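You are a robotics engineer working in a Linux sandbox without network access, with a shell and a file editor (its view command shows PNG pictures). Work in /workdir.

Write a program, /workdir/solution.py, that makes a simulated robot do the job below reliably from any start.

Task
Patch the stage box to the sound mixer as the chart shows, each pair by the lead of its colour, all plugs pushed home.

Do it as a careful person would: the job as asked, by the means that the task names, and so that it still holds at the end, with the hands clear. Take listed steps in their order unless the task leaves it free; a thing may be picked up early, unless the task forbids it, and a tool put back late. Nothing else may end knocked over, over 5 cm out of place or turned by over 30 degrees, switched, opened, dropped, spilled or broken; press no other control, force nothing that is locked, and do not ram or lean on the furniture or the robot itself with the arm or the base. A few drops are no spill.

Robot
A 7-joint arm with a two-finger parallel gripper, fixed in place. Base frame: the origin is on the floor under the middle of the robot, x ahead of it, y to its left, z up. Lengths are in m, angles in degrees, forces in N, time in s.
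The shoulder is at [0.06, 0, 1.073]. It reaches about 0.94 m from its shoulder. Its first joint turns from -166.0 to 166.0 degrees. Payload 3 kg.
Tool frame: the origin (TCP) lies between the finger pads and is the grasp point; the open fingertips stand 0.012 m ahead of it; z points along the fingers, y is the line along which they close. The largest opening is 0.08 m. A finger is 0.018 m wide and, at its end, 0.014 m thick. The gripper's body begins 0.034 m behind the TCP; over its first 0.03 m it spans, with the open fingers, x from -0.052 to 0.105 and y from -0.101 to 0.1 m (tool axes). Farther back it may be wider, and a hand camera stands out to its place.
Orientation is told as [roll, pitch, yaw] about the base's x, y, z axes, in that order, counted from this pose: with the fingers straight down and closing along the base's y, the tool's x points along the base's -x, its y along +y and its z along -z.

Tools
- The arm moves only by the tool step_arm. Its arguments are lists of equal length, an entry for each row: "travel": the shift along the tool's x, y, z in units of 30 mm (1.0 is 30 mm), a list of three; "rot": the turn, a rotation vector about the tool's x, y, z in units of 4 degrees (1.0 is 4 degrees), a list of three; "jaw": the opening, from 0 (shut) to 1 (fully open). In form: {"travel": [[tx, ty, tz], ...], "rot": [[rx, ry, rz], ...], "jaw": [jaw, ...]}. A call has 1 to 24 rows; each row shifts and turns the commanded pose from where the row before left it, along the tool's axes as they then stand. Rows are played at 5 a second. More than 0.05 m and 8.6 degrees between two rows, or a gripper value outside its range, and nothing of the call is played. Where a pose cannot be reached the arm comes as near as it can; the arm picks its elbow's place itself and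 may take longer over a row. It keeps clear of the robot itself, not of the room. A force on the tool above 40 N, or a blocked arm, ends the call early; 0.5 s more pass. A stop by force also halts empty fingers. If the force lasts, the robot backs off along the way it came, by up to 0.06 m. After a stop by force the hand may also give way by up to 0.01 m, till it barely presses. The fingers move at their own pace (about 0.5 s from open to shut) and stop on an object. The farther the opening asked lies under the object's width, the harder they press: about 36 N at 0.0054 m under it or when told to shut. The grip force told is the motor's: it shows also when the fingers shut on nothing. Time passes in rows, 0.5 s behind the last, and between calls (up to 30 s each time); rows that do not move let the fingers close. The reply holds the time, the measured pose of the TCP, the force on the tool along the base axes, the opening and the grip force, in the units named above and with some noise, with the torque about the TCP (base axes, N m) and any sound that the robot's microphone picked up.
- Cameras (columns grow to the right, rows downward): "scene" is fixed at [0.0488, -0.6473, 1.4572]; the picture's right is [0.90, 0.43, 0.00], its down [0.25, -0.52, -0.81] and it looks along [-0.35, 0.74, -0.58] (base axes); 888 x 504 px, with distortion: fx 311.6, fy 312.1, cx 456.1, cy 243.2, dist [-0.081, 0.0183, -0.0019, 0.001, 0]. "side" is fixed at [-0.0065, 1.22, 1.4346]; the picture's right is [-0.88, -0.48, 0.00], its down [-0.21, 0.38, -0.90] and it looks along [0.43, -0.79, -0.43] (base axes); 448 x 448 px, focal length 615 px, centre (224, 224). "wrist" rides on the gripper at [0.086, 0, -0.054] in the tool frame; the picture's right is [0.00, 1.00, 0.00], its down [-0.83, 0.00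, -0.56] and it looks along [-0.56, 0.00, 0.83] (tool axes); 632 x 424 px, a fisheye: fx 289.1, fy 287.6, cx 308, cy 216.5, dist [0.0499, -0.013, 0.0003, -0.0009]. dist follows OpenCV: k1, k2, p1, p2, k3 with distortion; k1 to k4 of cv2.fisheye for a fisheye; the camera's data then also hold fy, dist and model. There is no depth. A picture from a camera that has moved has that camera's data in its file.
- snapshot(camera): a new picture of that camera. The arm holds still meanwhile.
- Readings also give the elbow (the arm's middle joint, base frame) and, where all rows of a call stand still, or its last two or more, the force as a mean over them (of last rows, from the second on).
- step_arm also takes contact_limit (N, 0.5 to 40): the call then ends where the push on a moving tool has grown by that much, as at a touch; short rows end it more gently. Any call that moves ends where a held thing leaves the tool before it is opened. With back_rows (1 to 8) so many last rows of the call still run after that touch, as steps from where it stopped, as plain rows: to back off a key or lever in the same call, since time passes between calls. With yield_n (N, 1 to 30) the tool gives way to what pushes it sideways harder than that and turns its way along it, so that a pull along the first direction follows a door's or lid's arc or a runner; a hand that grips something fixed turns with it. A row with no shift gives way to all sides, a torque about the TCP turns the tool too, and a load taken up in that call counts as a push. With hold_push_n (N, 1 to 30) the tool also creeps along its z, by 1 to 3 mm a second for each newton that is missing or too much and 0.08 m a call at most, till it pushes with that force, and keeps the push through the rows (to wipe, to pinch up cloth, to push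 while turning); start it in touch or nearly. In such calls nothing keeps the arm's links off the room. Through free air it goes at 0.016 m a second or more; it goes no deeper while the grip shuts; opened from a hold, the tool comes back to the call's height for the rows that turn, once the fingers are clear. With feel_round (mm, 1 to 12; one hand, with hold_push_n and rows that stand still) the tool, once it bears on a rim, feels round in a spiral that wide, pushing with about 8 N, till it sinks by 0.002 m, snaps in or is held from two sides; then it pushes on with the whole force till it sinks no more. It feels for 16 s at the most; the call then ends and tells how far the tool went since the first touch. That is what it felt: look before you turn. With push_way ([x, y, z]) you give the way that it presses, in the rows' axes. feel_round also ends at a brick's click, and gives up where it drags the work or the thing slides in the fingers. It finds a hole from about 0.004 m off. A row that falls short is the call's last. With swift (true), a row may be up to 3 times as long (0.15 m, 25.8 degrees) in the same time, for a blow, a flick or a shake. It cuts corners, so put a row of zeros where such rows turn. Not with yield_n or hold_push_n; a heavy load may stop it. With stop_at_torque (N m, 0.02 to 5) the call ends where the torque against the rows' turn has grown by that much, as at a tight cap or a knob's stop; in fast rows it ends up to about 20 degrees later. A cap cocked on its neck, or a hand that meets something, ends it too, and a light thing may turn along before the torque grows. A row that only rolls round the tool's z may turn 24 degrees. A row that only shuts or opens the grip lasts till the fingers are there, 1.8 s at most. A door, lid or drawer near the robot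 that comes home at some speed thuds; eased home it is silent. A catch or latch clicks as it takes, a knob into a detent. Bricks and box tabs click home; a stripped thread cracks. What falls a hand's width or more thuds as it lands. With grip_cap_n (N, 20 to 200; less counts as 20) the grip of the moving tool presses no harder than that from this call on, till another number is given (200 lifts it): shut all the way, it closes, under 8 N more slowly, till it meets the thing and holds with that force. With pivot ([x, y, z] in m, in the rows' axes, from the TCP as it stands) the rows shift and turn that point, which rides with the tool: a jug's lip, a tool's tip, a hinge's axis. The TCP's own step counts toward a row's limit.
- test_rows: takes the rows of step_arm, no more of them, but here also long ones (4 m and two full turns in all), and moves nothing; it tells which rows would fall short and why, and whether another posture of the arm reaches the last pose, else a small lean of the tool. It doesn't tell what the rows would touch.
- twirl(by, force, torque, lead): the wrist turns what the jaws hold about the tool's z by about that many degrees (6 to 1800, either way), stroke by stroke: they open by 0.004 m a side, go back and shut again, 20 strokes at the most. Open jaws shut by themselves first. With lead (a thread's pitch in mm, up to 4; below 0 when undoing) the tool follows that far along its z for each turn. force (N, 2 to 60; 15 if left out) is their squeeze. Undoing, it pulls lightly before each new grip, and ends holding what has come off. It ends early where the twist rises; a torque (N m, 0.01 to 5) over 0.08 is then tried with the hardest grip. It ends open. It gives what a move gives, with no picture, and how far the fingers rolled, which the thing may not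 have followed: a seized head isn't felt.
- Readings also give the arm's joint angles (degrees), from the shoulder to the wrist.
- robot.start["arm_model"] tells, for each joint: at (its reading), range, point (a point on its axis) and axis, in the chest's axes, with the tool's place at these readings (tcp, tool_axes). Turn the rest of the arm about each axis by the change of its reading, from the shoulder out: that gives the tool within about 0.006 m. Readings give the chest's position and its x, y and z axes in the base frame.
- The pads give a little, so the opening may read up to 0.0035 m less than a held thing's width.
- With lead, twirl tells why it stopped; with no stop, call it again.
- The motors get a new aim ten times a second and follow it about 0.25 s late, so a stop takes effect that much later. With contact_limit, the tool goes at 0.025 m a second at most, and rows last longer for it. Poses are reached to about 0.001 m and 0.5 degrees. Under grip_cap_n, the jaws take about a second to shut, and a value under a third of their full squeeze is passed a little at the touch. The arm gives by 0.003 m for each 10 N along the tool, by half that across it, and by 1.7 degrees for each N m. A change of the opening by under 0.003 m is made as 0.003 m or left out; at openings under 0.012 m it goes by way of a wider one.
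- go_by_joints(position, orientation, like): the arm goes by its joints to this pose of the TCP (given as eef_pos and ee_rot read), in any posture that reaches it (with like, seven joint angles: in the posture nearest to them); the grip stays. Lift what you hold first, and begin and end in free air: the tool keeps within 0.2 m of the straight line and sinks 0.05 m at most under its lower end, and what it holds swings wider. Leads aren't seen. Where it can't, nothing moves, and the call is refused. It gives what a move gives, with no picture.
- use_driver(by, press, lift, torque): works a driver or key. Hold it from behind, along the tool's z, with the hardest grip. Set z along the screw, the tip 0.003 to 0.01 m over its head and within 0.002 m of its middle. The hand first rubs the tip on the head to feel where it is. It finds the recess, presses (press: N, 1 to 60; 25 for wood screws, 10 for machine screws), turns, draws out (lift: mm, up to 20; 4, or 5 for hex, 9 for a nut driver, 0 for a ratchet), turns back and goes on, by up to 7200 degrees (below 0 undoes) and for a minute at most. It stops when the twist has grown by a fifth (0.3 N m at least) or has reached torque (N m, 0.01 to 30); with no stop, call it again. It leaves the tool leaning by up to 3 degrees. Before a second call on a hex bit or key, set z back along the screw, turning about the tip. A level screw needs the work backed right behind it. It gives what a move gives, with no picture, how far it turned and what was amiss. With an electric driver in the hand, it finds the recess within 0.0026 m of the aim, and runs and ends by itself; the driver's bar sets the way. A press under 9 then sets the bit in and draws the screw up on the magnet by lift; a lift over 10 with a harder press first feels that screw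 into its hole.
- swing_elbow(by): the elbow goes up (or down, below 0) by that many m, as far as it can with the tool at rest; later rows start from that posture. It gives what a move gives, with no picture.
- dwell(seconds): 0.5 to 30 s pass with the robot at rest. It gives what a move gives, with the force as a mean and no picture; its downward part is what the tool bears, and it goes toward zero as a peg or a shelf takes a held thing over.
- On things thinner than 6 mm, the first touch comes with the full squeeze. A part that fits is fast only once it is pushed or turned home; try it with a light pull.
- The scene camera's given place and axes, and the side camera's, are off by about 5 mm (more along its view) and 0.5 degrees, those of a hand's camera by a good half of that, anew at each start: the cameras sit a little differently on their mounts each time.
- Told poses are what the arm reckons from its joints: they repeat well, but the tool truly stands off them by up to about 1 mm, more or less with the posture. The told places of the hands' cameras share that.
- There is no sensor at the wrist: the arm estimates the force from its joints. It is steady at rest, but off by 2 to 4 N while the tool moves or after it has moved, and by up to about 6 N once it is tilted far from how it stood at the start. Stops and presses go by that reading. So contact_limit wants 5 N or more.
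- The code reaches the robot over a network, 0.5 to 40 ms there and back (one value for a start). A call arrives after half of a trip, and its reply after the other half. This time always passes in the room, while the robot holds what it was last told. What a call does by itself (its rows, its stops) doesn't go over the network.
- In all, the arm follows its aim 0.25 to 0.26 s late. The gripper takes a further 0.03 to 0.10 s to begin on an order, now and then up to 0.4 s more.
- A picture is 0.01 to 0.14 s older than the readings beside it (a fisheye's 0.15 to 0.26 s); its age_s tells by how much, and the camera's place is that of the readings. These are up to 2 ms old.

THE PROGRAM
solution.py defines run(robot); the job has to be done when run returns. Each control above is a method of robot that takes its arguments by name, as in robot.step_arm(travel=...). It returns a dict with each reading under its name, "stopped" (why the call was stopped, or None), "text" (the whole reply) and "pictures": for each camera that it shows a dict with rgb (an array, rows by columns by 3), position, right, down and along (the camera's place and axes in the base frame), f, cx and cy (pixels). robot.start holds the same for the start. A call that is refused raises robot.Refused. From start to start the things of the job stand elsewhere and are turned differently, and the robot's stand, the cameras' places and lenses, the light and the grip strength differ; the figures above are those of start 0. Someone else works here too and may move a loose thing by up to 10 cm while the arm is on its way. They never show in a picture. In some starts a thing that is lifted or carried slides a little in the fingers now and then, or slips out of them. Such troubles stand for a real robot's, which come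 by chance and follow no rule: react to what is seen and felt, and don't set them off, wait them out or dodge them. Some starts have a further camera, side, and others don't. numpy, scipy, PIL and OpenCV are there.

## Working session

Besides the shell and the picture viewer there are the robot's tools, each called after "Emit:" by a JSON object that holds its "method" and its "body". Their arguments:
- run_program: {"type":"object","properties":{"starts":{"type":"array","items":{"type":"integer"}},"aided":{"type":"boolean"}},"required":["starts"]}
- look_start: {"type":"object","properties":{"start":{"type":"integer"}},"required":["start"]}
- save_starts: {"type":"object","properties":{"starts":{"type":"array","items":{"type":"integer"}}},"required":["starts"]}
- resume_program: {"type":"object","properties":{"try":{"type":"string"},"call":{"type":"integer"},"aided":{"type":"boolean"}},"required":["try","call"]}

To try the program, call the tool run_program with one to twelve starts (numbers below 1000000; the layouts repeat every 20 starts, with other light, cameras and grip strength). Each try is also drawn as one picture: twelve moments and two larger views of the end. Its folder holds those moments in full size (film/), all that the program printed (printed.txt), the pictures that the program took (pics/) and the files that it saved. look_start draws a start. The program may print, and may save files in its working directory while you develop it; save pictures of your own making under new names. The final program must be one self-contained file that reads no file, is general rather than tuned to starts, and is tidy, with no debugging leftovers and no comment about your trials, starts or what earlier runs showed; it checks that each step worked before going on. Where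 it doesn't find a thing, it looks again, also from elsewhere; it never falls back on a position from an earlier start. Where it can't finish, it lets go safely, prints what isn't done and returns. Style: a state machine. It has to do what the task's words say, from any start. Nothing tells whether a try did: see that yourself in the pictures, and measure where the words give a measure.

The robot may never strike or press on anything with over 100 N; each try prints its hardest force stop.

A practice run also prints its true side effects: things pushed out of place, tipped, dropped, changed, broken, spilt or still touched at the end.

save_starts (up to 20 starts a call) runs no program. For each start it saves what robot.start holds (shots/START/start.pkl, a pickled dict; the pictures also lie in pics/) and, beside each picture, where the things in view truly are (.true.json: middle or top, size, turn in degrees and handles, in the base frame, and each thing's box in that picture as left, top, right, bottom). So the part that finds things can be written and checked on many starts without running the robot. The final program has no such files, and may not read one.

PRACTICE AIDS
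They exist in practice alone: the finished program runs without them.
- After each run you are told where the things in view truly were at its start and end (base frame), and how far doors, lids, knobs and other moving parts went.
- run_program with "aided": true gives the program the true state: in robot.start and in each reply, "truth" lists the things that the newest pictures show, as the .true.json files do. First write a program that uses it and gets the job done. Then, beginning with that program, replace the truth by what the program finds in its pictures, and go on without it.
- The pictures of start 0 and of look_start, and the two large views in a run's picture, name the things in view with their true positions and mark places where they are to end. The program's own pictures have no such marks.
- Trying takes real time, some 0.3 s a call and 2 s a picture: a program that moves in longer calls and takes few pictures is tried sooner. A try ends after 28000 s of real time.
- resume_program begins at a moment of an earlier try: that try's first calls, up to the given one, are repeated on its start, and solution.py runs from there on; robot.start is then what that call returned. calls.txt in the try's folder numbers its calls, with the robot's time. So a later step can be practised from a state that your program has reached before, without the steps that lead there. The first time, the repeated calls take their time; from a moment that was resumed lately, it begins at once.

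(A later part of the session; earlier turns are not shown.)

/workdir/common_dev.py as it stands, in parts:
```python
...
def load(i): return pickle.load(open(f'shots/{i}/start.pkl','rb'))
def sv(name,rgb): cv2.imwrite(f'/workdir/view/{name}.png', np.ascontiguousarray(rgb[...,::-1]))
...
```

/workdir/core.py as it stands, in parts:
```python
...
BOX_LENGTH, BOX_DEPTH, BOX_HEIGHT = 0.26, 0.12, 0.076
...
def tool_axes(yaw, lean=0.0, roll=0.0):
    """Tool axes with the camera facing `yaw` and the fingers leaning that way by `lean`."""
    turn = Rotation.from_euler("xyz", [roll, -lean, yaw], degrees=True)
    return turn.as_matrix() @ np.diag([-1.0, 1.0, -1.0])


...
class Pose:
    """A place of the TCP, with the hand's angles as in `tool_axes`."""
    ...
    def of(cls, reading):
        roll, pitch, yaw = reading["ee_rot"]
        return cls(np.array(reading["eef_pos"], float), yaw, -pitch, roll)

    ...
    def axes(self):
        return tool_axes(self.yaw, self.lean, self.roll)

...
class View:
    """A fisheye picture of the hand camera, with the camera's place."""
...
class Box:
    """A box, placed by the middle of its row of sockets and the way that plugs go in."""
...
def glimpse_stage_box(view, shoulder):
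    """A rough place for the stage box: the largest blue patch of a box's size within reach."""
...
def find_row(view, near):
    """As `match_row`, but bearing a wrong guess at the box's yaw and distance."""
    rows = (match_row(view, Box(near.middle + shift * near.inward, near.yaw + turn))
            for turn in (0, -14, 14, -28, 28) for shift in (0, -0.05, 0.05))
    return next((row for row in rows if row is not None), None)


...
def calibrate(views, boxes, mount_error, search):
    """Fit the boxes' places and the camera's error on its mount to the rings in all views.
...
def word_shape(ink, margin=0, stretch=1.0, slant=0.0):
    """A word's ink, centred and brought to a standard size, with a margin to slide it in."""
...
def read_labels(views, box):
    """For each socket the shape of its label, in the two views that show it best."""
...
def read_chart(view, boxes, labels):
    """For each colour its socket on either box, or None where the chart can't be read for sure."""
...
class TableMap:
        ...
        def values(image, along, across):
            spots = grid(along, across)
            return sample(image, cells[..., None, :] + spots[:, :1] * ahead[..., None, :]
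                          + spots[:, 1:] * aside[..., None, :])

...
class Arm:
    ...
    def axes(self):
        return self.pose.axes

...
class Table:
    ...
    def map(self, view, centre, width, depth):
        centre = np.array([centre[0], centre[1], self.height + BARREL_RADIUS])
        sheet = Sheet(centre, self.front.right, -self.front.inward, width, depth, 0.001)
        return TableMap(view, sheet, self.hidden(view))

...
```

Emit:
{"method": "run_program", "body": {"starts": [1100,1101,1102,1103,1104,1105,1106,1107,1108,1109]}}

```text
start 1100: the program ran to its end; ended at 940 s after 669 calls; force stops 0; side effects: none; picture: runs/044_start1100/film.png
truly, at the start (base frame, m): red lead middle [0.538, 0.246, 0.743]; red plug middle [0.546, 0.536, 0.747], turned 178.0 degrees; red plug middle [0.531, -0.044, 0.747], turned -2.0 degrees; yellow lead middle [0.42, 0.11, 0.743]; yellow plug middle [0.43, 0.4, 0.747], turned 176.0 degrees; yellow plug middle [0.412, -0.18, 0.747], turned 2.0 degrees; green lead middle [0.611, 0.271, 0.743]; green plug middle [0.619, 0.561, 0.747], turned 177.0 degrees; green plug middle [0.617, -0.018, 0.747], turned 5.0 degrees; blue lead middle [0.468, 0.087, 0.744]; blue plug middle [0.481, 0.376, 0.747], turned 0.0 degrees; blue plug middle [0.459, -0.202, 0.747], turned -177.0 degrees; white lead middle [0.582, 0.093, 0.743]; white plug middle [0.604, 0.382, 0.747], turned -3.0 degrees; white plug middle [0.558, -0.196, 0.747], turned 175.0 degrees; orange lead middle [0.461, 0.205, 0.744]
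truly, at the end (base frame, m): red lead middle [0.512, 0.25, 0.755]; red plug middle [0.631, 0.432, 0.78], turned -85.0 degrees; red plug middle [0.634, 0.082, 0.78], turned 94.0 degrees; yellow lead middle [0.491, 0.252, 0.757]; yellow plug middle [0.634, 0.392, 0.78], turned -77.0 degrees; yellow plug middle [0.633, 0.122, 0.78], turned 121.0 degrees; green lead middle [0.527, 0.183, 0.757]; green plug middle [0.638, 0.352, 0.78], turned -83.0 degrees; green plug middle [0.635, 0.002, 0.78], turned -91.0 degrees; blue lead middle [0.511, 0.13, 0.757]; blue plug middle [0.642, 0.313, 0.78], turned -82.0 degrees; blue plug middle [0.636, -0.038, 0.78], turned -90.0 degrees; white lead middle [0.568, 0.111, 0.754]; white plug middle [0.646, 0.273, 0.78], turned -82.0 degrees; white plug middle [0.634, 0.042, 0.78], turned -89.0 degrees; orange lead middle [0.505, 0.075, 0.757]
All leads are plugged in as the chart shows.

start 1101: the program ran to its end; ended at 1001 s after 709 calls; force stops 1, the hardest at 40 N; side effects: none; picture: runs/044_start1101/film.png
truly, at the start (base frame, m): red lead middle [0.278, 0.461, 0.743]; red plug middle [0.08, 0.673, 0.747], turned -137.0 degrees; red plug middle [0.477, 0.251, 0.747], turned 44.0 degrees; yellow lead middle [0.361, 0.267, 0.745]; yellow plug middle [0.139, 0.45, 0.747], turned -135.0 degrees; yellow plug middle [0.596, 0.098, 0.747], turned 53.0 degrees; green lead middle [0.325, 0.512, 0.743]; green plug middle [0.125, 0.723, 0.747], turned -136.0 degrees; green plug middle [0.522, 0.3, 0.747], turned 44.0 degrees; blue lead middle [0.331, 0.372, 0.743]; blue plug middle [0.125, 0.576, 0.747], turned 60.0 degrees; blue plug middle [0.537, 0.168, 0.747], turned -137.0 degrees; white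 lead middle [0.448, 0.406, 0.743]; white plug middle [0.248, 0.617, 0.747], turned -138.0 degrees; white plug middle [0.648, 0.197, 0.747], turned 43.0 degrees; orange lead middle [0.243, 0.401, 0.743]
truly, at the end (base frame, m): red lead middle [0.258, 0.467, 0.759]; red plug middle [0.226, 0.666, 0.78], turned -52.0 degrees; red plug middle [0.485, 0.433, 0.78], turned 129.0 degrees; yellow lead middle [0.254, 0.451, 0.759]; yellow plug middle [0.254, 0.637, 0.78], turned 126.0 degrees; yellow plug middle [0.461, 0.465, 0.78], turned 129.0 degrees; green lead middle [0.314, 0.409, 0.755]; green plug middle [0.281, 0.609, 0.78], turned -45.0 degrees; green plug middle [0.534, 0.37, 0.78], turned -55.0 degrees; blue lead middle [0.34, 0.371, 0.758]; blue plug middle [0.309, 0.58, 0.78], turned -10.0 degrees; blue plug middle [0.559, 0.338, 0.78], turned -54.0 degrees; white lead middle [0.35, 0.356, 0.757]; white plug middle [0.337, 0.551, 0.78], turned 132.0 degrees; white plug middle [0.51, 0.401, 0.78], turned 130.0 degrees; orange lead middle [0.37, 0.322, 0.758]
All leads are plugged in as the chart shows.

start 1102: the program ran to its end; ended at 925 s after 664 calls; force stops 0; side effects: none; picture: runs/044_start1102/film.png
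truly, at the start (base frame, m): red lead middle [0.372, 0.528, 0.743]; red plug middle [0.174, 0.74, 0.747], turned -137.0 degrees; red plug middle [0.571, 0.318, 0.747], turned 44.0 degrees; yellow lead middle [0.401, 0.326, 0.744]; yellow plug middle [0.211, 0.542, 0.747], turned -125.0 degrees; yellow plug middle [0.607, 0.13, 0.747], turned 58.0 degrees; green lead middle [0.485, 0.492, 0.743]; green plug middle [0.28, 0.697, 0.747], turned -135.0 degrees; green plug middle [0.692, 0.289, 0.747], turned 46.0 degrees; blue lead middle [0.468, 0.336, 0.743]; blue plug middle [0.271, 0.549, 0.747], turned 51.0 degrees; blue plug middle [0.666, 0.124, 0.747], turned -139.0 degrees; white lead middle [0.549, 0.391, 0.743]; white plug middle [0.335, 0.587, 0.747], turned 56.0 degrees; white plug middle [0.763, 0.195, 0.747], turned 60.0 degrees; orange lead middle [0.331, 0.419, 0.743]
truly, at the end (base frame, m): red lead middle [0.352, 0.491, 0.758]; red plug middle [0.32, 0.686, 0.78], turned -44.0 degrees; red plug middle [0.575, 0.458, 0.78], turned 138.0 degrees; yellow lead middle [0.347, 0.47, 0.757]; yellow plug middle [0.349, 0.658, 0.78], turned -42.0 degrees; yellow plug middle [0.547, 0.486, 0.78], turned -60.0 degrees; green lead middle [0.423, 0.427, 0.755]; green plug middle [0.378, 0.63, 0.78], turned 135.0 degrees; green plug middle [0.632, 0.401, 0.78], turned -47.0 degrees; blue lead middle [0.447, 0.389, 0.762]; blue plug middle [0.407, 0.603, 0.78], turned -31.0 degrees; blue plug middle [0.661, 0.373, 0.78], turned -46.0 degrees; white lead middle [0.452, 0.378, 0.756]; white plug middle [0.436, 0.575, 0.78], turned -41.0 degrees; white plug middle [0.604, 0.429, 0.78], turned -45.0 degrees; orange lead middle [0.487, 0.34, 0.76]
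All leads are plugged in as the chart shows.

start 1103: the program ran to its end; ended at 940 s after 698 calls; force stops 2, the hardest at 40 N; side effects: none; picture: runs/044_start1103/film.png
truly, at the start (base frame, m): red lead middle [0.422, 0.549, 0.743]; red plug middle [0.224, 0.761, 0.747], turned -137.0 degrees; red plug middle [0.621, 0.339, 0.747], turned 44.0 degrees; yellow lead middle [0.416, 0.385, 0.743]; yellow plug middle [0.204, 0.583, 0.747], turned -135.0 degrees; yellow plug middle [0.628, 0.188, 0.747], turned 51.0 degrees; green lead middle [0.459, 0.566, 0.743]; green plug middle [0.258, 0.775, 0.747], turned -137.0 degrees; green plug middle [0.661, 0.358, 0.747], turned 45.0 degrees; blue lead middle [0.475, 0.431, 0.744]; blue plug middle [0.255, 0.62, 0.747], turned 44.0 degrees; blue plug middle [0.689, 0.236, 0.747], turned -132.0 degrees; white lead middle [0.539, 0.449, 0.743]; white plug middle [0.339, 0.659, 0.747], turned 53.0 degrees; white plug middle [0.74, 0.24, 0.747], turned 56.0 degrees; orange lead middle [0.387, 0.49, 0.743]
truly, at the end (base frame, m): red lead middle [0.413, 0.527, 0.756]; red plug middle [0.369, 0.72, 0.78], turned -22.0 degrees; red plug middle [0.644, 0.515, 0.78], turned 117.0 degrees; yellow lead middle [0.413, 0.521, 0.759]; yellow plug middle [0.402, 0.697, 0.78], turned 72.0 degrees; yellow plug middle [0.627, 0.552, 0.78], turned 140.0 degrees; green lead middle [0.456, 0.504, 0.757]; green plug middle [0.434, 0.674, 0.78], turned -28.0 degrees; green plug middle [0.679, 0.444, 0.78], turned 118.0 degrees; blue lead middle [0.478, 0.442, 0.758]; blue plug middle [0.467, 0.651, 0.78], turned -32.0 degrees; blue plug middle [0.697, 0.408, 0.78], turned -65.0 degrees; white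 lead middle [0.549, 0.494, 0.759]; white plug middle [0.5, 0.628, 0.78], turned 144.0 degrees; white plug middle [0.662, 0.48, 0.78], turned -62.0 degrees; orange lead middle [0.515, 0.396, 0.757]
All leads are plugged in as the chart shows.

start 1104: the program ran to its end; ended at 1368 s after 972 calls; force stops 0; side effects: none; picture: runs/044_start1104/film.png
truly, at the start (base frame, m): red lead middle [0.346, 0.512, 0.743]; red plug middle [0.137, 0.712, 0.747], turned -134.0 degrees; red plug middle [0.557, 0.312, 0.747], turned 47.0 degrees; yellow lead middle [0.43, 0.303, 0.743]; yellow plug middle [0.225, 0.509, 0.747], turned -137.0 degrees; yellow plug middle [0.635, 0.099, 0.747], turned 47.0 degrees; green lead middle [0.399, 0.579, 0.743]; green plug middle [0.23, 0.808, 0.747], turned 26.0 degrees; green plug middle [0.594, 0.365, 0.747], turned -143.0 degrees; blue lead middle [0.427, 0.417, 0.743]; blue plug middle [0.218, 0.618, 0.747], turned 55.0 degrees; blue plug middle [0.636, 0.216, 0.747], turned -136.0 degrees; white lead middle [0.484, 0.472, 0.743]; white plug middle [0.257, 0.652, 0.747], turned 59.0 degrees; white plug middle [0.711, 0.292, 0.747], turned -139.0 degrees; orange lead middle [0.273, 0.504, 0.743]
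truly, at the end (base frame, m): red lead middle [0.339, 0.516, 0.76]; red plug middle [0.349, 0.69, 0.78], turned -58.0 degrees; red plug middle [0.525, 0.478, 0.78], turned -48.0 degrees; yellow lead middle [0.331, 0.515, 0.757]; yellow plug middle [0.326, 0.723, 0.78], turned 124.0 degrees; yellow plug middle [0.496, 0.506, 0.78], turned -53.0 degrees; green lead middle [0.373, 0.531, 0.766]; green plug middle [0.304, 0.756, 0.78], turned -54.0 degrees; green plug middle [0.581, 0.422, 0.78], turned 133.0 degrees; blue lead middle [0.392, 0.447, 0.761]; blue plug middle [0.371, 0.657, 0.78], turned 113.0 degrees; blue plug middle [0.61, 0.394, 0.78], turned -46.0 degrees; white lead middle [0.409, 0.426, 0.756]; white plug middle [0.394, 0.624, 0.78], turned -54.0 degrees; white plug middle [0.553, 0.45, 0.78], turned -46.0 degrees; orange lead middle [0.425, 0.391, 0.759]
All leads are plugged in as the chart shows.

start 1105: the program ran to its end; ended at 868 s after 629 calls; force stops 0; side effects: none; picture: runs/044_start1105/film.png
truly, at the start (base frame, m): red lead middle [0.396, 0.481, 0.743]; red plug middle [0.192, 0.687, 0.747], turned -136.0 degrees; red plug middle [0.602, 0.277, 0.747], turned 46.0 degrees; yellow lead middle [0.399, 0.325, 0.743]; yellow plug middle [0.195, 0.532, 0.747], turned -137.0 degrees; yellow plug middle [0.604, 0.12, 0.747], turned 47.0 degrees; green lead middle [0.46, 0.517, 0.743]; green plug middle [0.253, 0.721, 0.747], turned -135.0 degrees; green plug middle [0.668, 0.315, 0.747], turned 46.0 degrees; blue lead middle [0.43, 0.402, 0.743]; blue plug middle [0.225, 0.607, 0.747], turned 55.0 degrees; blue plug middle [0.635, 0.197, 0.747], turned -137.0 degrees; white lead middle [0.539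, 0.363, 0.743]; white plug middle [0.33, 0.564, 0.747], turned 54.0 degrees; white plug middle [0.748, 0.162, 0.747], turned 59.0 degrees; orange lead middle [0.347, 0.412, 0.743]
truly, at the end (base frame, m): red lead middle [0.354, 0.497, 0.759]; red plug middle [0.321, 0.687, 0.78], turned -44.0 degrees; red plug middle [0.584, 0.477, 0.78], turned 130.0 degrees; yellow lead middle [0.351, 0.483, 0.759]; yellow plug middle [0.349, 0.659, 0.78], turned 131.0 degrees; yellow plug middle [0.559, 0.508, 0.78], turned 130.0 degrees; green lead middle [0.421, 0.438, 0.757]; green plug middle [0.378, 0.631, 0.78], turned 133.0 degrees; green plug middle [0.635, 0.415, 0.78], turned 131.0 degrees; blue lead middle [0.438, 0.403, 0.757]; blue plug middle [0.406, 0.603, 0.78], turned 53.0 degrees; blue plug middle [0.66, 0.384, 0.78], turned -52.0 degrees; white lead middle [0.469, 0.426, 0.756]; white plug middle [0.435, 0.575, 0.78], turned -42.0 degrees; white plug middle [0.61, 0.446, 0.78], turned -50.0 degrees; orange lead middle [0.472, 0.353, 0.758]
All leads are plugged in as the chart shows.

start 1106: the program ran to its end; ended at 978 s after 690 calls; force stops 0; side effects: none; picture: runs/044_start1106/film.png
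truly, at the start (base frame, m): red lead middle [0.4, 0.431, 0.743]; red plug middle [0.201, 0.642, 0.747], turned -137.0 degrees; red plug middle [0.6, 0.221, 0.747], turned 44.0 degrees; yellow lead middle [0.45, 0.194, 0.747]; yellow plug middle [0.252, 0.404, 0.747], turned 38.0 degrees; yellow plug middle [0.663, 0.001, 0.747], turned -135.0 degrees; green lead middle [0.442, 0.479, 0.743]; green plug middle [0.244, 0.69, 0.747], turned -137.0 degrees; green plug middle [0.643, 0.27, 0.747], turned 44.0 degrees; blue lead middle [0.415, 0.272, 0.745]; blue plug middle [0.21, 0.468, 0.747], turned 62.0 degrees; blue plug middle [0.601, 0.052, 0.747], turned -130.0 degrees; white lead middle [0.506, 0.365, 0.743]; white plug middle [0.295, 0.564, 0.747], turned 56.0 degrees; white plug middle [0.718, 0.167, 0.747], turned 59.0 degrees; orange lead middle [0.391, 0.365, 0.743]
truly, at the end (base frame, m): red lead middle [0.359, 0.426, 0.758]; red plug middle [0.326, 0.629, 0.78], turned -52.0 degrees; red plug middle [0.579, 0.396, 0.78], turned 135.0 degrees; yellow lead middle [0.349, 0.411, 0.761]; yellow plug middle [0.353, 0.599, 0.78], turned 140.0 degrees; yellow plug middle [0.552, 0.425, 0.78], turned -46.0 degrees; green lead middle [0.414, 0.381, 0.757]; green plug middle [0.38, 0.57, 0.78], turned -45.0 degrees; green plug middle [0.634, 0.338, 0.78], turned 149.0 degrees; blue lead middle [0.443, 0.332, 0.76]; blue plug middle [0.407, 0.541, 0.78], turned -44.0 degrees; blue plug middle [0.661, 0.308, 0.78], turned -48.0 degrees; white lead middle [0.472, 0.385, 0.757]; white plug middle [0.434, 0.511, 0.78], turned 131.0 degrees; white plug middle [0.607, 0.367, 0.78], turned -47.0 degrees; orange lead middle [0.478, 0.281, 0.757]
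All leads are plugged in as the chart shows.

start 1107: the program ran to its end; ended at 952 s after 682 calls; force stops 0; side effects: none; picture: runs/044_start1107/film.png
truly, at the start (base frame, m): red lead middle [0.4, 0.561, 0.744]; red plug middle [0.243, 0.804, 0.747], turned -147.0 degrees; red plug middle [0.528, 0.304, 0.747], turned -1.0 degrees; yellow lead middle [0.385, 0.346, 0.743]; yellow plug middle [0.174, 0.545, 0.747], turned -135.0 degrees; yellow plug middle [0.597, 0.148, 0.747], turned 49.0 degrees; green lead middle [0.419, 0.518, 0.744]; green plug middle [0.201, 0.708, 0.747], turned -133.0 degrees; green plug middle [0.636, 0.326, 0.747], turned 48.0 degrees; blue lead middle [0.528, 0.376, 0.743]; blue plug middle [0.315, 0.56, 0.749], turned 125.0 degrees; blue plug middle [0.757, 0.202, 0.747], turned 54.0 degrees; white lead middle [0.481, 0.416, 0.744]; white plug middle [0.26, 0.589, 0.748], turned 75.0 degrees; white plug middle [0.682, 0.209, 0.747], turned -132.0 degrees; orange lead middle [0.352, 0.468, 0.743]
truly, at the end (base frame, m): red lead middle [0.362, 0.516, 0.757]; red plug middle [0.341, 0.728, 0.78], turned 91.0 degrees; red plug middle [0.578, 0.468, 0.78], turned 130.0 degrees; yellow lead middle [0.353, 0.503, 0.76]; yellow plug middle [0.367, 0.697, 0.78], turned -47.0 degrees; yellow plug middle [0.553, 0.499, 0.78], turned 138.0 degrees; green lead middle [0.415, 0.458, 0.76]; green plug middle [0.393, 0.667, 0.78], turned 129.0 degrees; green plug middle [0.628, 0.405, 0.78], turned 129.0 degrees; blue lead middle [0.442, 0.42, 0.758]; blue plug middle [0.419, 0.636, 0.78], turned -43.0 degrees; blue plug middle [0.653, 0.374, 0.78], turned -54.0 degrees; white lead middle [0.412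, 0.429, 0.759]; white plug middle [0.445, 0.606, 0.78], turned -49.0 degrees; white plug middle [0.603, 0.436, 0.78], turned -52.0 degrees; orange lead middle [0.468, 0.372, 0.758]
All leads are plugged in as the chart shows.

start 1108: the program ran to its end; ended at 1052 s after 768 calls; force stops 1, the hardest at 40 N; side effects: none; picture: runs/044_start1108/film.png
truly, at the start (base frame, m): red lead middle [0.346, 0.53, 0.744]; red plug middle [0.144, 0.738, 0.747], turned -135.0 degrees; red plug middle [0.547, 0.321, 0.747], turned 47.0 degrees; yellow lead middle [0.368, 0.384, 0.743]; yellow plug middle [0.149, 0.575, 0.747], turned -133.0 degrees; yellow plug middle [0.587, 0.194, 0.747], turned 52.0 degrees; green lead middle [0.391, 0.589, 0.744]; green plug middle [0.195, 0.8, 0.747], turned -138.0 degrees; green plug middle [0.582, 0.373, 0.747], turned 47.0 degrees; blue lead middle [0.491, 0.426, 0.743]; blue plug middle [0.248, 0.584, 0.747], turned 57.0 degrees; blue plug middle [0.733, 0.267, 0.747], turned -125.0 degrees; white lead middle [0.544, 0.447, 0.743]; white plug middle [0.3, 0.602, 0.747], turned 52.0 degrees; white plug middle [0.781, 0.281, 0.747], turned -124.0 degrees; orange lead middle [0.33, 0.473, 0.743]
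truly, at the end (base frame, m): red lead middle [0.32, 0.544, 0.758]; red plug middle [0.286, 0.751, 0.78], turned -43.0 degrees; red plug middle [0.533, 0.507, 0.78], turned 142.0 degrees; yellow lead middle [0.311, 0.524, 0.757]; yellow plug middle [0.314, 0.723, 0.78], turned -40.0 degrees; yellow plug middle [0.501, 0.531, 0.78], turned -99.0 degrees; green lead middle [0.384, 0.489, 0.757]; green plug middle [0.343, 0.695, 0.78], turned 134.0 degrees; green plug middle [0.595, 0.456, 0.78], turned 141.0 degrees; blue lead middle [0.414, 0.452, 0.76]; blue plug middle [0.372, 0.667, 0.78], turned -42.0 degrees; blue plug middle [0.625, 0.43, 0.78], turned -41.0 degrees; white lead middle [0.43, 0.441, 0.756]; white plug middle [0.4, 0.639, 0.78], turned -43.0 degrees; white plug middle [0.564, 0.481, 0.78], turned -40.0 degrees; orange lead middle [0.45, 0.407, 0.758]
All leads are plugged in as the chart shows.

start 1109: the program ran to its end; ended at 2421 s after 1562 calls; force stops 0; side effects: none; picture: runs/044_start1109/film.png
truly, at the start (base frame, m): red lead middle [0.356, 0.521, 0.743]; red plug middle [0.153, 0.728, 0.747], turned -136.0 degrees; red plug middle [0.559, 0.314, 0.747], turned 45.0 degrees; yellow lead middle [0.391, 0.372, 0.743]; yellow plug middle [0.183, 0.575, 0.747], turned -136.0 degrees; yellow plug middle [0.599, 0.17, 0.747], turned 48.0 degrees; green lead middle [0.41, 0.564, 0.743]; green plug middle [0.206, 0.77, 0.747], turned -136.0 degrees; green plug middle [0.625, 0.371, 0.747], turned 52.0 degrees; blue lead middle [0.428, 0.422, 0.743]; blue plug middle [0.221, 0.626, 0.747], turned 55.0 degrees; blue plug middle [0.634, 0.219, 0.747], turned -137.0 degrees; white lead middle [0.505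, 0.437, 0.743]; white plug middle [0.282, 0.623, 0.747], turned 67.0 degrees; white plug middle [0.729, 0.253, 0.747], turned -133.0 degrees; orange lead middle [0.306, 0.478, 0.743]
truly, at the end (base frame, m): red lead middle [0.355, 0.534, 0.755]; red plug middle [0.306, 0.739, 0.78], turned 136.0 degrees; red plug middle [0.559, 0.495, 0.78], turned 135.0 degrees; yellow lead middle [0.402, 0.342, 0.688]; yellow plug middle [0.359, 0.278, 0.454], turned 53.0 degrees; yellow plug middle [0.532, 0.525, 0.78], turned -52.0 degrees; green lead middle [0.397, 0.482, 0.756]; green plug middle [0.366, 0.686, 0.78], turned -31.0 degrees; green plug middle [0.612, 0.436, 0.78], turned -49.0 degrees; blue lead middle [0.426, 0.442, 0.757]; blue plug middle [0.396, 0.659, 0.78], turned -38.0 degrees; blue plug middle [0.639, 0.406, 0.78], turned -50.0 degrees; white lead middle [0.346, 0.521, 0.761]; white plug middle [0.426, 0.633, 0.78], turned 138.0 degrees; white plug middle [0.533, 0.465, 0.747], turned 92.0 degrees; orange lead middle [0.461, 0.396, 0.757]
Not done: the white lead is not home in the mixer.
Not done: the yellow lead is not home in the stage box.
```

```bash
cd /workdir && cp solution.py cand_044.py
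cat src/c_chart.py; ls runs/044_start1104/pics | head -40 | tr '\n' ' '; cat strip.py
```

```text
# --------------------------------------------------------------------------
# The chart
# --------------------------------------------------------------------------

def word_shape(ink, margin=0, stretch=1.0, slant=0.0):
    """A word's ink, centred and brought to a standard size, with a margin to slide it in."""
    weight = (np.clip(ink - 0.3 * np.percentile(ink, 98), 0, None) + 1e-9).ravel()
    cells = grid(np.arange(ink.shape[0]), np.arange(ink.shape[1]))[:, ::-1]
    centre = np.average(cells, 0, weight)
    spread = np.sqrt(np.average((cells - centre) ** 2, 0, weight))
    x, y = np.meshgrid(np.arange(-40 - 4 * margin, 41 + 4 * margin), np.arange(-12 - margin, 13 + margin))
    x, y = x * stretch * spread[0] / 18, y * spread[1] / 5.5
    return blur(sample(np.pad(ink, 1), centre + 1 + np.stack([x + slant * y, y], -1)), 1.0)


def match_word(ink, labels):
    """How well a word matches each of a box's labels."""
    shapes = [word_shape(ink, 2, stretch, slant) for stretch, slant in grid(np.linspace(0.9, 1.1, 7), [-0.15, 0, 0.15])]
    return [np.mean([max(cv2.matchTemplate(shape, look, cv2.TM_CCOEFF_NORMED).max() for shape in shapes)
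                     for look in label] or 0.0) for label in labels]


def read_labels(views, box):
    """For each socket the shape of its label, in the two views that show it best."""
    labels = []
    for index in range(SOCKETS):
        centre = box.socket(index) + LABEL_RISE * UP
        sheet = Sheet(centre, box.right, -UP, 0.97 * SOCKET_PITCH, 0.017, 0.0004)
        shapes = []
        for view in sorted(views, key=lambda view: -unit(centre - view.position) @ box.inward
                           / np.linalg.norm(centre - view.position)):
            image, covered = sheet.draw(view, grey(view.rgb))
            if covered.all() and not sheet.draw(view, view.hand)[0].any():
                shapes.append(word_shape(np.clip(image - np.percentile(image, 30), 0, None)))
        labels.append(shapes[:2])
    return labels


def find_chart_rows(view, boxes):
    """The pixels of both ends of each coloured lead drawn on the chart, from the top down."""
    front = between(boxes)
    centre = front.middle + front.inward * (BOX_DEPTH + 0.08) + 0.1 * UP
    sheet = Sheet(centre, front.right, -UP, 0.7, 0.4, 0.001)
    sights = sheet.points - view.position
    clear = np.ones(sights.shape[:2], bool)
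    for box in boxes:
        top = view.position + sights * ((box.middle[2] - SOCKET_HEIGHT + BOX_HEIGHT - view.position[2])
                                        / np.minimum(sights[..., 2:], -1e-6))
        clear &= (box.local(top)[..., 1] < -BOX_DEPTH - 0.004) | (np.abs(box.local(top)[..., 0]) > BOX_LENGTH)
    rows = []
    for colour, share in colour_shares(blur(view.rgb, 0.6), white_of(view.rgb), 0.12).items():
        image, covered = sheet.draw(view, share)
        mask = cv2.morphologyEx(((image > 0.5) & covered & clear).astype(np.uint8), cv2.MORPH_OPEN, np.ones((3, 3)))
        mask = cv2.morphologyEx(mask, cv2.MORPH_CLOSE, np.ones((1, 41)))
        outlines = cv2.findContours(mask, cv2.RETR_EXTERNAL, cv2.CHAIN_APPROX_NONE)[0]
        if not outlines:
            return None
        filled = cv2.drawContours(np.zeros_like(mask), [max(outlines, key=cv2.contourArea)], 0, 1, -1)
        cells = np.argwhere(filled)[:, ::-1].astype(float)
        along = np.linalg.svd(cells - cells.mean(0), full_matrices=False)[2][0]
        along *= np.sign(along[0])
        reach = (cells - cells.mean(0)) @ along
        ends = cells.mean(0) + np.outer([reach.min(), reach.max()], along)
        rows.append((colour, ends))
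    rows.sort(key=lambda row: row[1][:, 1].mean())
    return sheet, rows


def read_chart(view, boxes, labels):
    """For each colour its socket on either box, or None where the chart can't be read for sure."""
    found = find_chart_rows(view, boxes)
    if found is None:
        return None
    sheet, rows = found
    ends = np.concatenate([row[1] for row in rows])
    readings = []
    for white_row in range(len(COLOURS)):
        lines = [line for line in range(len(COLOURS)) if line != white_row]
        ideal = np.array([(side, line) for line in lines for side in (-1.0, 1.0)])
        mapping = cv2.findHomography(ideal, ends)[0]
        if mapping is None or np.abs(cv2.perspectiveTransform(ideal[None], mapping)[0] - ends)[:, 1].max() > 3:
            continue
        colours = [row[0] for row in rows]
        colours.insert(white_row, "white")
        sockets, doubt = [], 0.0
        for columns, names in zip((np.linspace(-2.15, -1.08, 130), np.linspace(1.1, 1.7, 72)), labels):
            likeness = []
            for line in range(len(COLOURS)):
                places = np.stack(np.meshgrid(columns, line + np.linspace(-0.42, 0.42, 40)), -1)
                cells = cv2.perspectiveTransform(places, mapping)
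                image = sample(grey(view.rgb), view.project(sheet.point(cells[..., 0], cells[..., 1])))
                ink = cv2.morphologyEx(image, cv2.MORPH_BLACKHAT, np.ones((25, 13)))
                likeness.append(match_word(ink, names))
            likeness = np.array(likeness)
            order = linear_sum_assignment(-likeness)[1]
            matched = likeness[:, order]
            own = np.diag(matched)
            margin = (own[:, None] + own - matched - matched.T + np.eye(len(own))).min()
            doubt = max(doubt, 0.6 - own.min(), 0.06 - margin)
            sockets.append(order)
        if doubt <= 0:
            readings.append({colour: (int(a), int(b)) for colour, a, b in zip(colours, *sockets)})
    return readings[0] if len(readings) == 1 else None


000_scene.json 000_scene.png 000_side.json 000_side.png 000_wrist.json 000_wrist.png 002_wrist.json 002_wrist.png 005_wrist.json 005_wrist.png 008_wrist.json 008_wrist.png 012_wrist.json 012_wrist.png 020_wrist.json 020_wrist.png 026_wrist.json 026_wrist.png 031_wrist.json 031_wrist.png 034_wrist.json 034_wrist.png 039_wrist.json 039_wrist.png 045_wrist.json 045_wrist.png 049_wrist.json 049_wrist.png 053_wrist.json 053_wrist.png 057_wrist.json 057_wrist.png 060_wrist.json 060_wrist.png 064_wrist.json 064_wrist.png 067_wrist.json 067_wrist.png 071_wrist.json 071_wrist.png # strip.py RUN first last [step] : contact sheet of wrist pictures by index
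import sys,glob,cv2,numpy as np,json
d=sys.argv[1]
P=sorted(glob.glob(f'runs/{d}/pics/*wrist*.png'),key=lambda p:int(p.split('/')[-1].split('_')[0]))
if sys.argv[2]=='list':
    for i,p in enumerate(P):
        j=json.load(open(p[:-3]+'json')); print(i,np.round(j['position'],2).tolist(),end='; ')
    sys.exit()
idx=eval(sys.argv[2]); sc=float(sys.argv[3]) if len(sys.argv)>3 else 0.5
ims=[]
for i in idx:
    im=cv2.imread(P[i]); im=np.clip(im*min(3,200/np.percentile(im,90)),0,255).astype(np.uint8)
    im=cv2.resize(im,None,fx=sc,fy=sc,interpolation=cv2.INTER_AREA); cv2.putText(im,str(i),(4,16),0,0.6,(255,0,255),2); ims.append(im)
n=int(1900/ims[0].shape[1])
while len(ims)%n: ims.append(0*ims[0])
cv2.imwrite('view/a.png',np.vstack([np.hstack(ims[k:k+n]) for k in range(0,len(ims),n)]))
```

View /workdir/runs/044_start1104/film.png

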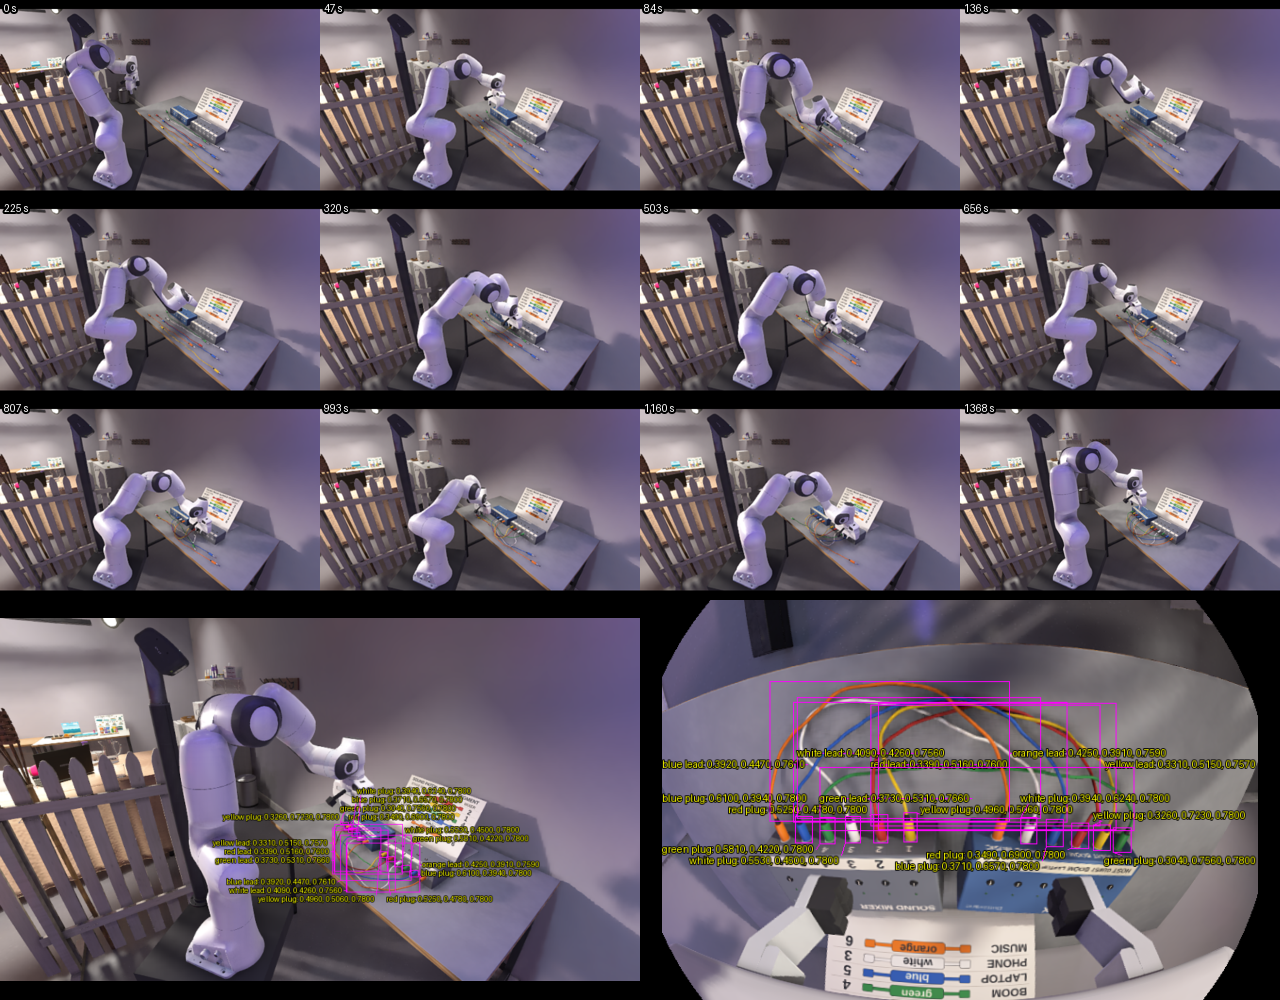

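```bash
cd /workdir && python3 strip.py 044_start1104 "range(1,19)" 0.5; cat runs/044_start1104/pics/002_wrist.json; grep -n "def calibrate" -A45 src/b_boxes.py
```

```text
{"position": [0.0037, 0.4057, 1.1264], "right": [-0.9908, -0.1354, 0.0013], "down": [-0.1041, 0.768, 0.6319], "along": [-0.0866, 0.6259, -0.7751], "f": 289.1, "cx": 308.0, "cy": 216.5, "fy": 287.6, "dist": [0.0499, -0.013, 0.0003, -0.0009], "model": "fisheye", "age_s": 0.175}138:def calibrate(views, boxes, mount_error, search):
139-    """Fit the boxes' places and the camera's error on its mount to the rings in all views.
140-
141-    Returns the boxes, the mount error and the typical miss in pixels.
142-    """
143-    sightings = []
144-    for view in views:
145-        view.correct(mount_error)
146-        for b, box in enumerate(boxes):
147-            for index in range(SOCKETS):
148-                if faces_camera(view, box, box.socket(index)):
149-                    pixel = locate_ring(view, box, box.socket(index), search)
150-                    if pixel is not None:
151-                        sightings.append((view, b, index, pixel))
152-
153-    def unpack(x):
154-        return [Box(np.array([*x[7 + 3 * b:9 + 3 * b], x[6]]), x[9 + 3 * b]) for b in range(len(boxes))]
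155-
156-    def misses(x):
157-        fitted = unpack(x)
158-        for view in views:
159-            view.correct(x[:6])
160-        miss = [view.project(fitted[b].socket(index)) - pixel for view, b, index, pixel in sightings]
161-        return np.concatenate([*miss, x[:3] / 0.003, x[3:6] / np.radians(0.3)])
162-
163-    start = np.concatenate([mount_error, [boxes[0].middle[2]], *([*box.middle[:2], box.yaw] for box in boxes)])
164-    fit = least_squares(misses, start, loss="soft_l1", f_scale=0.5, x_scale="jac")
165-    miss = misses(fit.x)[:-6]
166-    enough = all(sum(s[1] == b for s in sightings) >= 2 * SOCKETS for b in range(len(boxes)))
167-    return unpack(fit.x), fit.x[:6], float(np.median(np.abs(miss))) if enough else np.inf
168-
169-
170-def top_marks(view, box, margin=0.0):
171-    """The outline, the print and the knobs of a box's top as seen from straight above, and which cells show."""
172-    centre = box.middle + BOX_DEPTH / 2 * box.inward + (BOX_HEIGHT - SOCKET_HEIGHT) * UP
173-    sheet = Sheet(centre, box.right, -box.inward, BOX_LENGTH + 2 * margin, BOX_DEPTH - 0.01 + 2 * margin, 0.001)
174-    image, covered = sheet.draw(view, np.log(grey(view.rgb) + 25))
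175-    seen = cv2.erode((covered & (sheet.draw(view, view.hand)[0] < 0.5)).astype(np.float32), disc(5))
176-    return np.tanh((blur(image, 1.0) - blur(image, 4.0)) / 0.15) * seen, seen
177-
178-
179-def known_marks(views, box):
180-    """The marks on a box's top, pieced together from several views."""
181-    marks, seen = np.sum([top_marks(view, box) for view in views], 0)
182-    return marks / np.maximum(seen, 1), np.minimum(seen, 1)
183-
```

View /workdir/view/a.png

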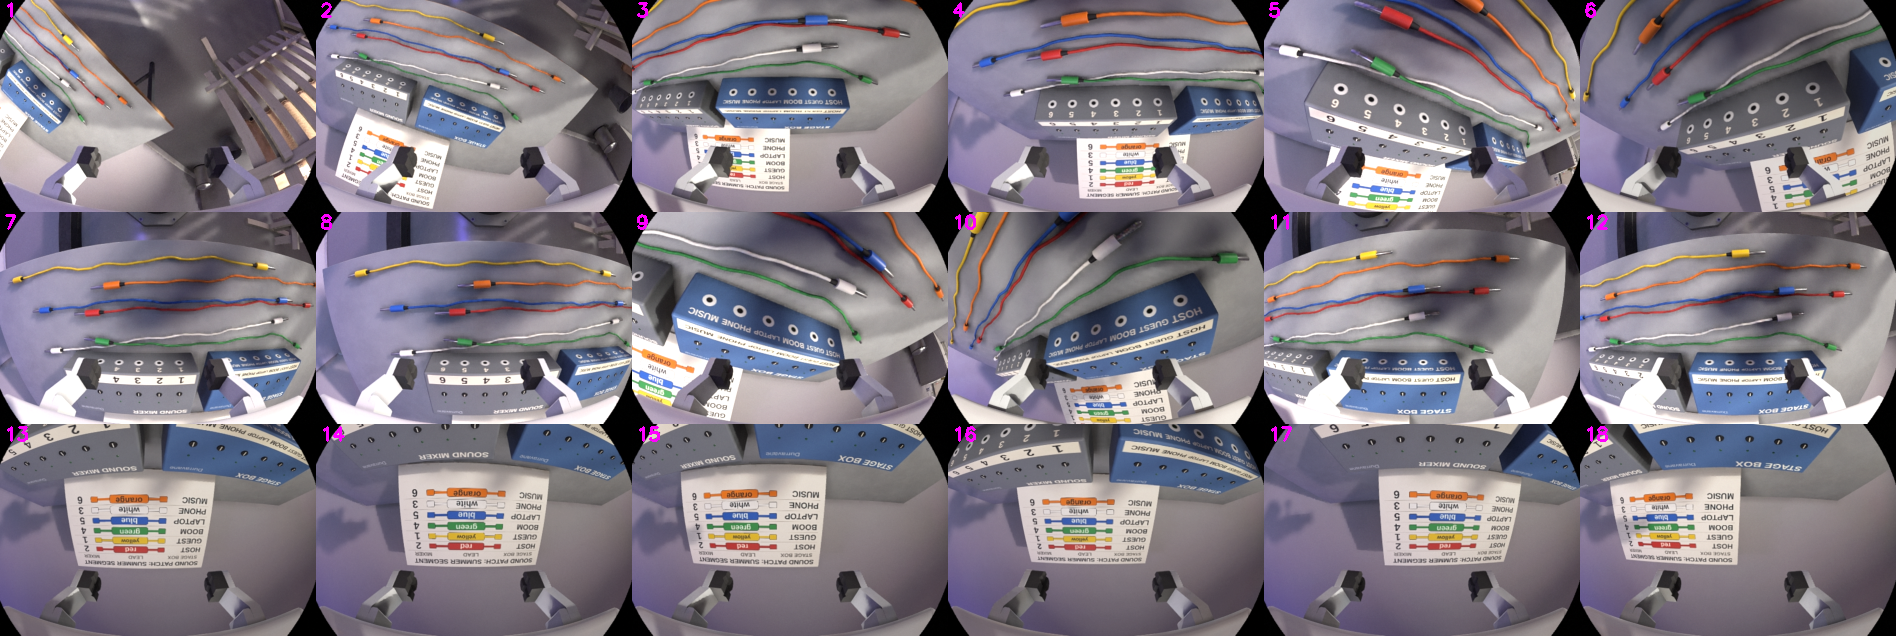

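```bash
cd /workdir && cat > chart_dev.py <<'EOF'
# rebuild survey + chart views of any run from its pictures alone
import glob,json,os,pickle,numpy as np,cv2
from PIL import Image
import core
from core import *
CAM_P=np.array([0.086,0,-0.054])
def _mount():
    L=pickle.load(open('runs/042_start1040/log.pkl','rb')); f=sorted(glob.glob('runs/042_start1040/pics/*_wrist.json'),key=lambda f:int(os.path.basename(f).split('_')[0]))[1]
    p=json.load(open(f)); t=Pose.of(L[0]['reading']); A=np.column_stack([p['right'],p['down'],p['along']])
    return t.axes.T@(np.array(p['position'])-t.position), t.axes.T@A
MP,MA=_mount()
def files(d): return sorted((f for f in glob.glob(d+'/pics/*_wrist.png')),key=lambda f:int(os.path.basename(f).split('_')[0]))
def tool(p):
    A=np.column_stack([p['right'],p['down'],p['along']])@MA.T; A=Rotation.from_matrix(A).as_matrix()
    roll,pitch,yaw=Rotation.from_matrix(A@tool_axes(0)).as_euler('xyz',degrees=True)
    return dict(eef_pos=np.array(p['position'])-A@MP,ee_rot=[roll,pitch,yaw],opening=0.08)
def view(f,mount=np.zeros(6),opening=0.08):
    p=json.load(open(f[:-4]+'.json')); p['rgb']=np.array(Image.open(f).convert('RGB')); r=tool(p); r['opening']=opening
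    return View(p,r,mount)
def surveys_of(d):
    """(index of first survey picture, indices of chart pictures) for each round"""
    F=files(d); lean=[-tool(json.load(open(f[:-4]+'.json')))['ee_rot'][1] for f in F[:70]]; out=[]; i=0
    while i<len(lean):
        if lean[i]>42 and i>=10 and abs(lean[i-1]+15)<2 and abs(lean[i-10]-30)<2:
            j=i
            while j<len(lean) and lean[j]>42: j+=1
            out.append((i-10,list(range(i,j)))); i=j
        else: i+=1
    return F,out
def rebuild_survey(F,k):
    V=[view(f) for f in F[k:k+10]]; g=glimpse_stage_box(view(F[k-1]),np.array([0.06,0,1.073]))
    stage=find_row(V[0],g); mixer=find_row(V[1],Box(stage.middle+1.2*BOX_LENGTH*stage.right,stage.yaw))
    boxes,m=[stage,mixer],np.zeros(6)
    for s in (0.009,0.005,0.003): boxes,m,miss=calibrate(V,boxes,m,s)
    return boxes,m,miss
if __name__=='__main__':
    import sys
    from multiprocessing import Pool
    cache=pickle.load(open('surveys.pkl','rb')) if os.path.exists('surveys.pkl') else {}
    ds=[d for d in sorted(glob.glob('runs/0[2-9][0-9]_start*')) if d not in cache]
    def one(d):
        try:
            F,S=surveys_of(d); return d,[(k,c,*[x if n else [(b.middle,b.yaw) for b in x] for n,x in enumerate(rebuild_survey(F,k))]) for k,c in S]
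        except Exception as e: return d,[]
    cv2.setNumThreads(1)
    with Pool(os.cpu_count()) as P: cache.update(P.map(one,ds))
    pickle.dump(cache,open('surveys.pkl','wb'))
    print(len(cache),sum(bool(v) for v in cache.values()))
    print([(d[5:],[len(s[1]) for s in v]) for d,v in cache.items() if v and [len(s[1]) for s in v]!=[1]])
EOF
nproc; time OMP_NUM_THREADS=1 python3 chart_dev.py
```

```text
2
98 78
[('044_start1104', [6, 6, 4])]
real	1m47.242s
user	3m17.862s
sys	0m2.385s
```

```bash
cd /workdir && cat > t41.py <<'EOF'
from chart_dev import *
from common_dev import sv
import sys
np.set_printoptions(precision=2,suppress=True,linewidth=200)
C=pickle.load(open('surveys.pkl','rb'))
def setup(d,r=0):
    F=files(d); k,c,b,m,miss=C[d][r]; boxes=[Box(*x) for x in b]
    V=[view(F[k+i],m) for i in (0,1,2,3,6,7)]
    return boxes,V,[view(F[i],m) for i in c]
def spy(v,boxes,labels):
    rec=[]; _m=core.match_word
    def m(ink,names): x=_m(ink,names); rec.append((ink,x)); return x
    core.match_word=m; r=core.read_chart(v,boxes,labels); core.match_word=_m
    return r,rec
if __name__=='__main__':
    rows=[]
    for d,r,n in (('runs/044_start1104',0,0),('runs/044_start1104',2,3),('runs/042_start1044',0,0)):
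        boxes,V,W=setup(d,r); labels=[read_labels(V,b) for b in boxes]
        res,rec=spy(W[n],boxes,labels); print(d,res,len(rec))
        for k in range(0,len(rec),6): print(np.array([x[1] for x in rec[k:k+6]]))
        n8=lambda a:np.clip(a/a.max()*255,0,255).astype(np.uint8)
        for j in (0,1): rows.append(np.hstack([cv2.resize(n8(l[j]),(260,80)) for l in labels[0]]))
        rows.append(np.hstack([cv2.resize(n8(x[0]),(260,80)) for x in rec[:6]]))
        rows.append(np.hstack([cv2.resize(n8(word_shape(x[0])),(260,80)) for x in rec[:6]]))
    sv('a',np.dstack([np.vstack(rows)]*3))
EOF
python3 t41.py
```

```text
runs/044_start1104 None 12
[[0.56 0.64 0.74 0.59 0.69 0.75]
 [0.59 0.89 0.63 0.66 0.57 0.68]
 [0.56 0.73 0.65 0.68 0.69 0.7 ]
 [0.6  0.65 0.54 0.93 0.61 0.59]
 [0.56 0.62 0.58 0.61 0.69 0.69]
 [0.56 0.68 0.66 0.6  0.69 0.94]]
[[0.8  0.98 0.77 0.58 0.49 0.53]
 [0.98 0.87 0.85 0.67 0.68 0.58]
 [0.73 0.56 0.68 0.98 0.64 0.69]
 [0.62 0.48 0.74 0.64 0.97 0.91]
 [0.83 0.79 0.99 0.65 0.72 0.66]
 [0.56 0.5  0.67 0.71 0.9  0.98]]
runs/044_start1104 {'red': (2, 1), 'yellow': (1, 0), 'green': (0, 3), 'blue': (3, 4), 'white': (4, 2), 'orange': (5, 5)} 12
[[0.55 0.65 0.73 0.59 0.68 0.75]
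 [0.56 0.87 0.64 0.66 0.52 0.67]
 [0.61 0.73 0.5  0.7  0.69 0.69]
 [0.61 0.64 0.56 0.96 0.6  0.6 ]
 [0.55 0.61 0.62 0.61 0.74 0.69]
 [0.56 0.67 0.69 0.6  0.69 0.96]]
[[0.83 0.97 0.78 0.63 0.49 0.55]
 [0.98 0.87 0.85 0.72 0.68 0.56]
 [0.72 0.57 0.64 0.99 0.59 0.7 ]
 [0.61 0.48 0.72 0.66 0.98 0.9 ]
 [0.82 0.79 0.98 0.67 0.71 0.67]
 [0.55 0.52 0.65 0.71 0.91 0.98]]
runs/042_start1044 {'red': (0, 1), 'yellow': (1, 0), 'green': (2, 3), 'blue': (3, 4), 'white': (4, 2), 'orange': (5, 5)} 12
[[0.68 0.63 0.7  0.53 0.58 0.74]
 [0.58 0.94 0.69 0.64 0.52 0.68]
 [0.54 0.69 0.93 0.63 0.61 0.68]
 [0.55 0.61 0.48 0.96 0.55 0.56]
 [0.54 0.57 0.53 0.59 0.89 0.64]
 [0.61 0.68 0.65 0.57 0.62 0.95]]
[[0.81 0.98 0.78 0.53 0.48 0.52]
 [0.98 0.84 0.84 0.68 0.6  0.49]
 [0.73 0.55 0.66 0.98 0.6  0.64]
 [0.57 0.45 0.72 0.61 0.99 0.88]
 [0.81 0.78 0.97 0.63 0.74 0.67]
 [0.48 0.48 0.65 0.66 0.9  0.98]]
```

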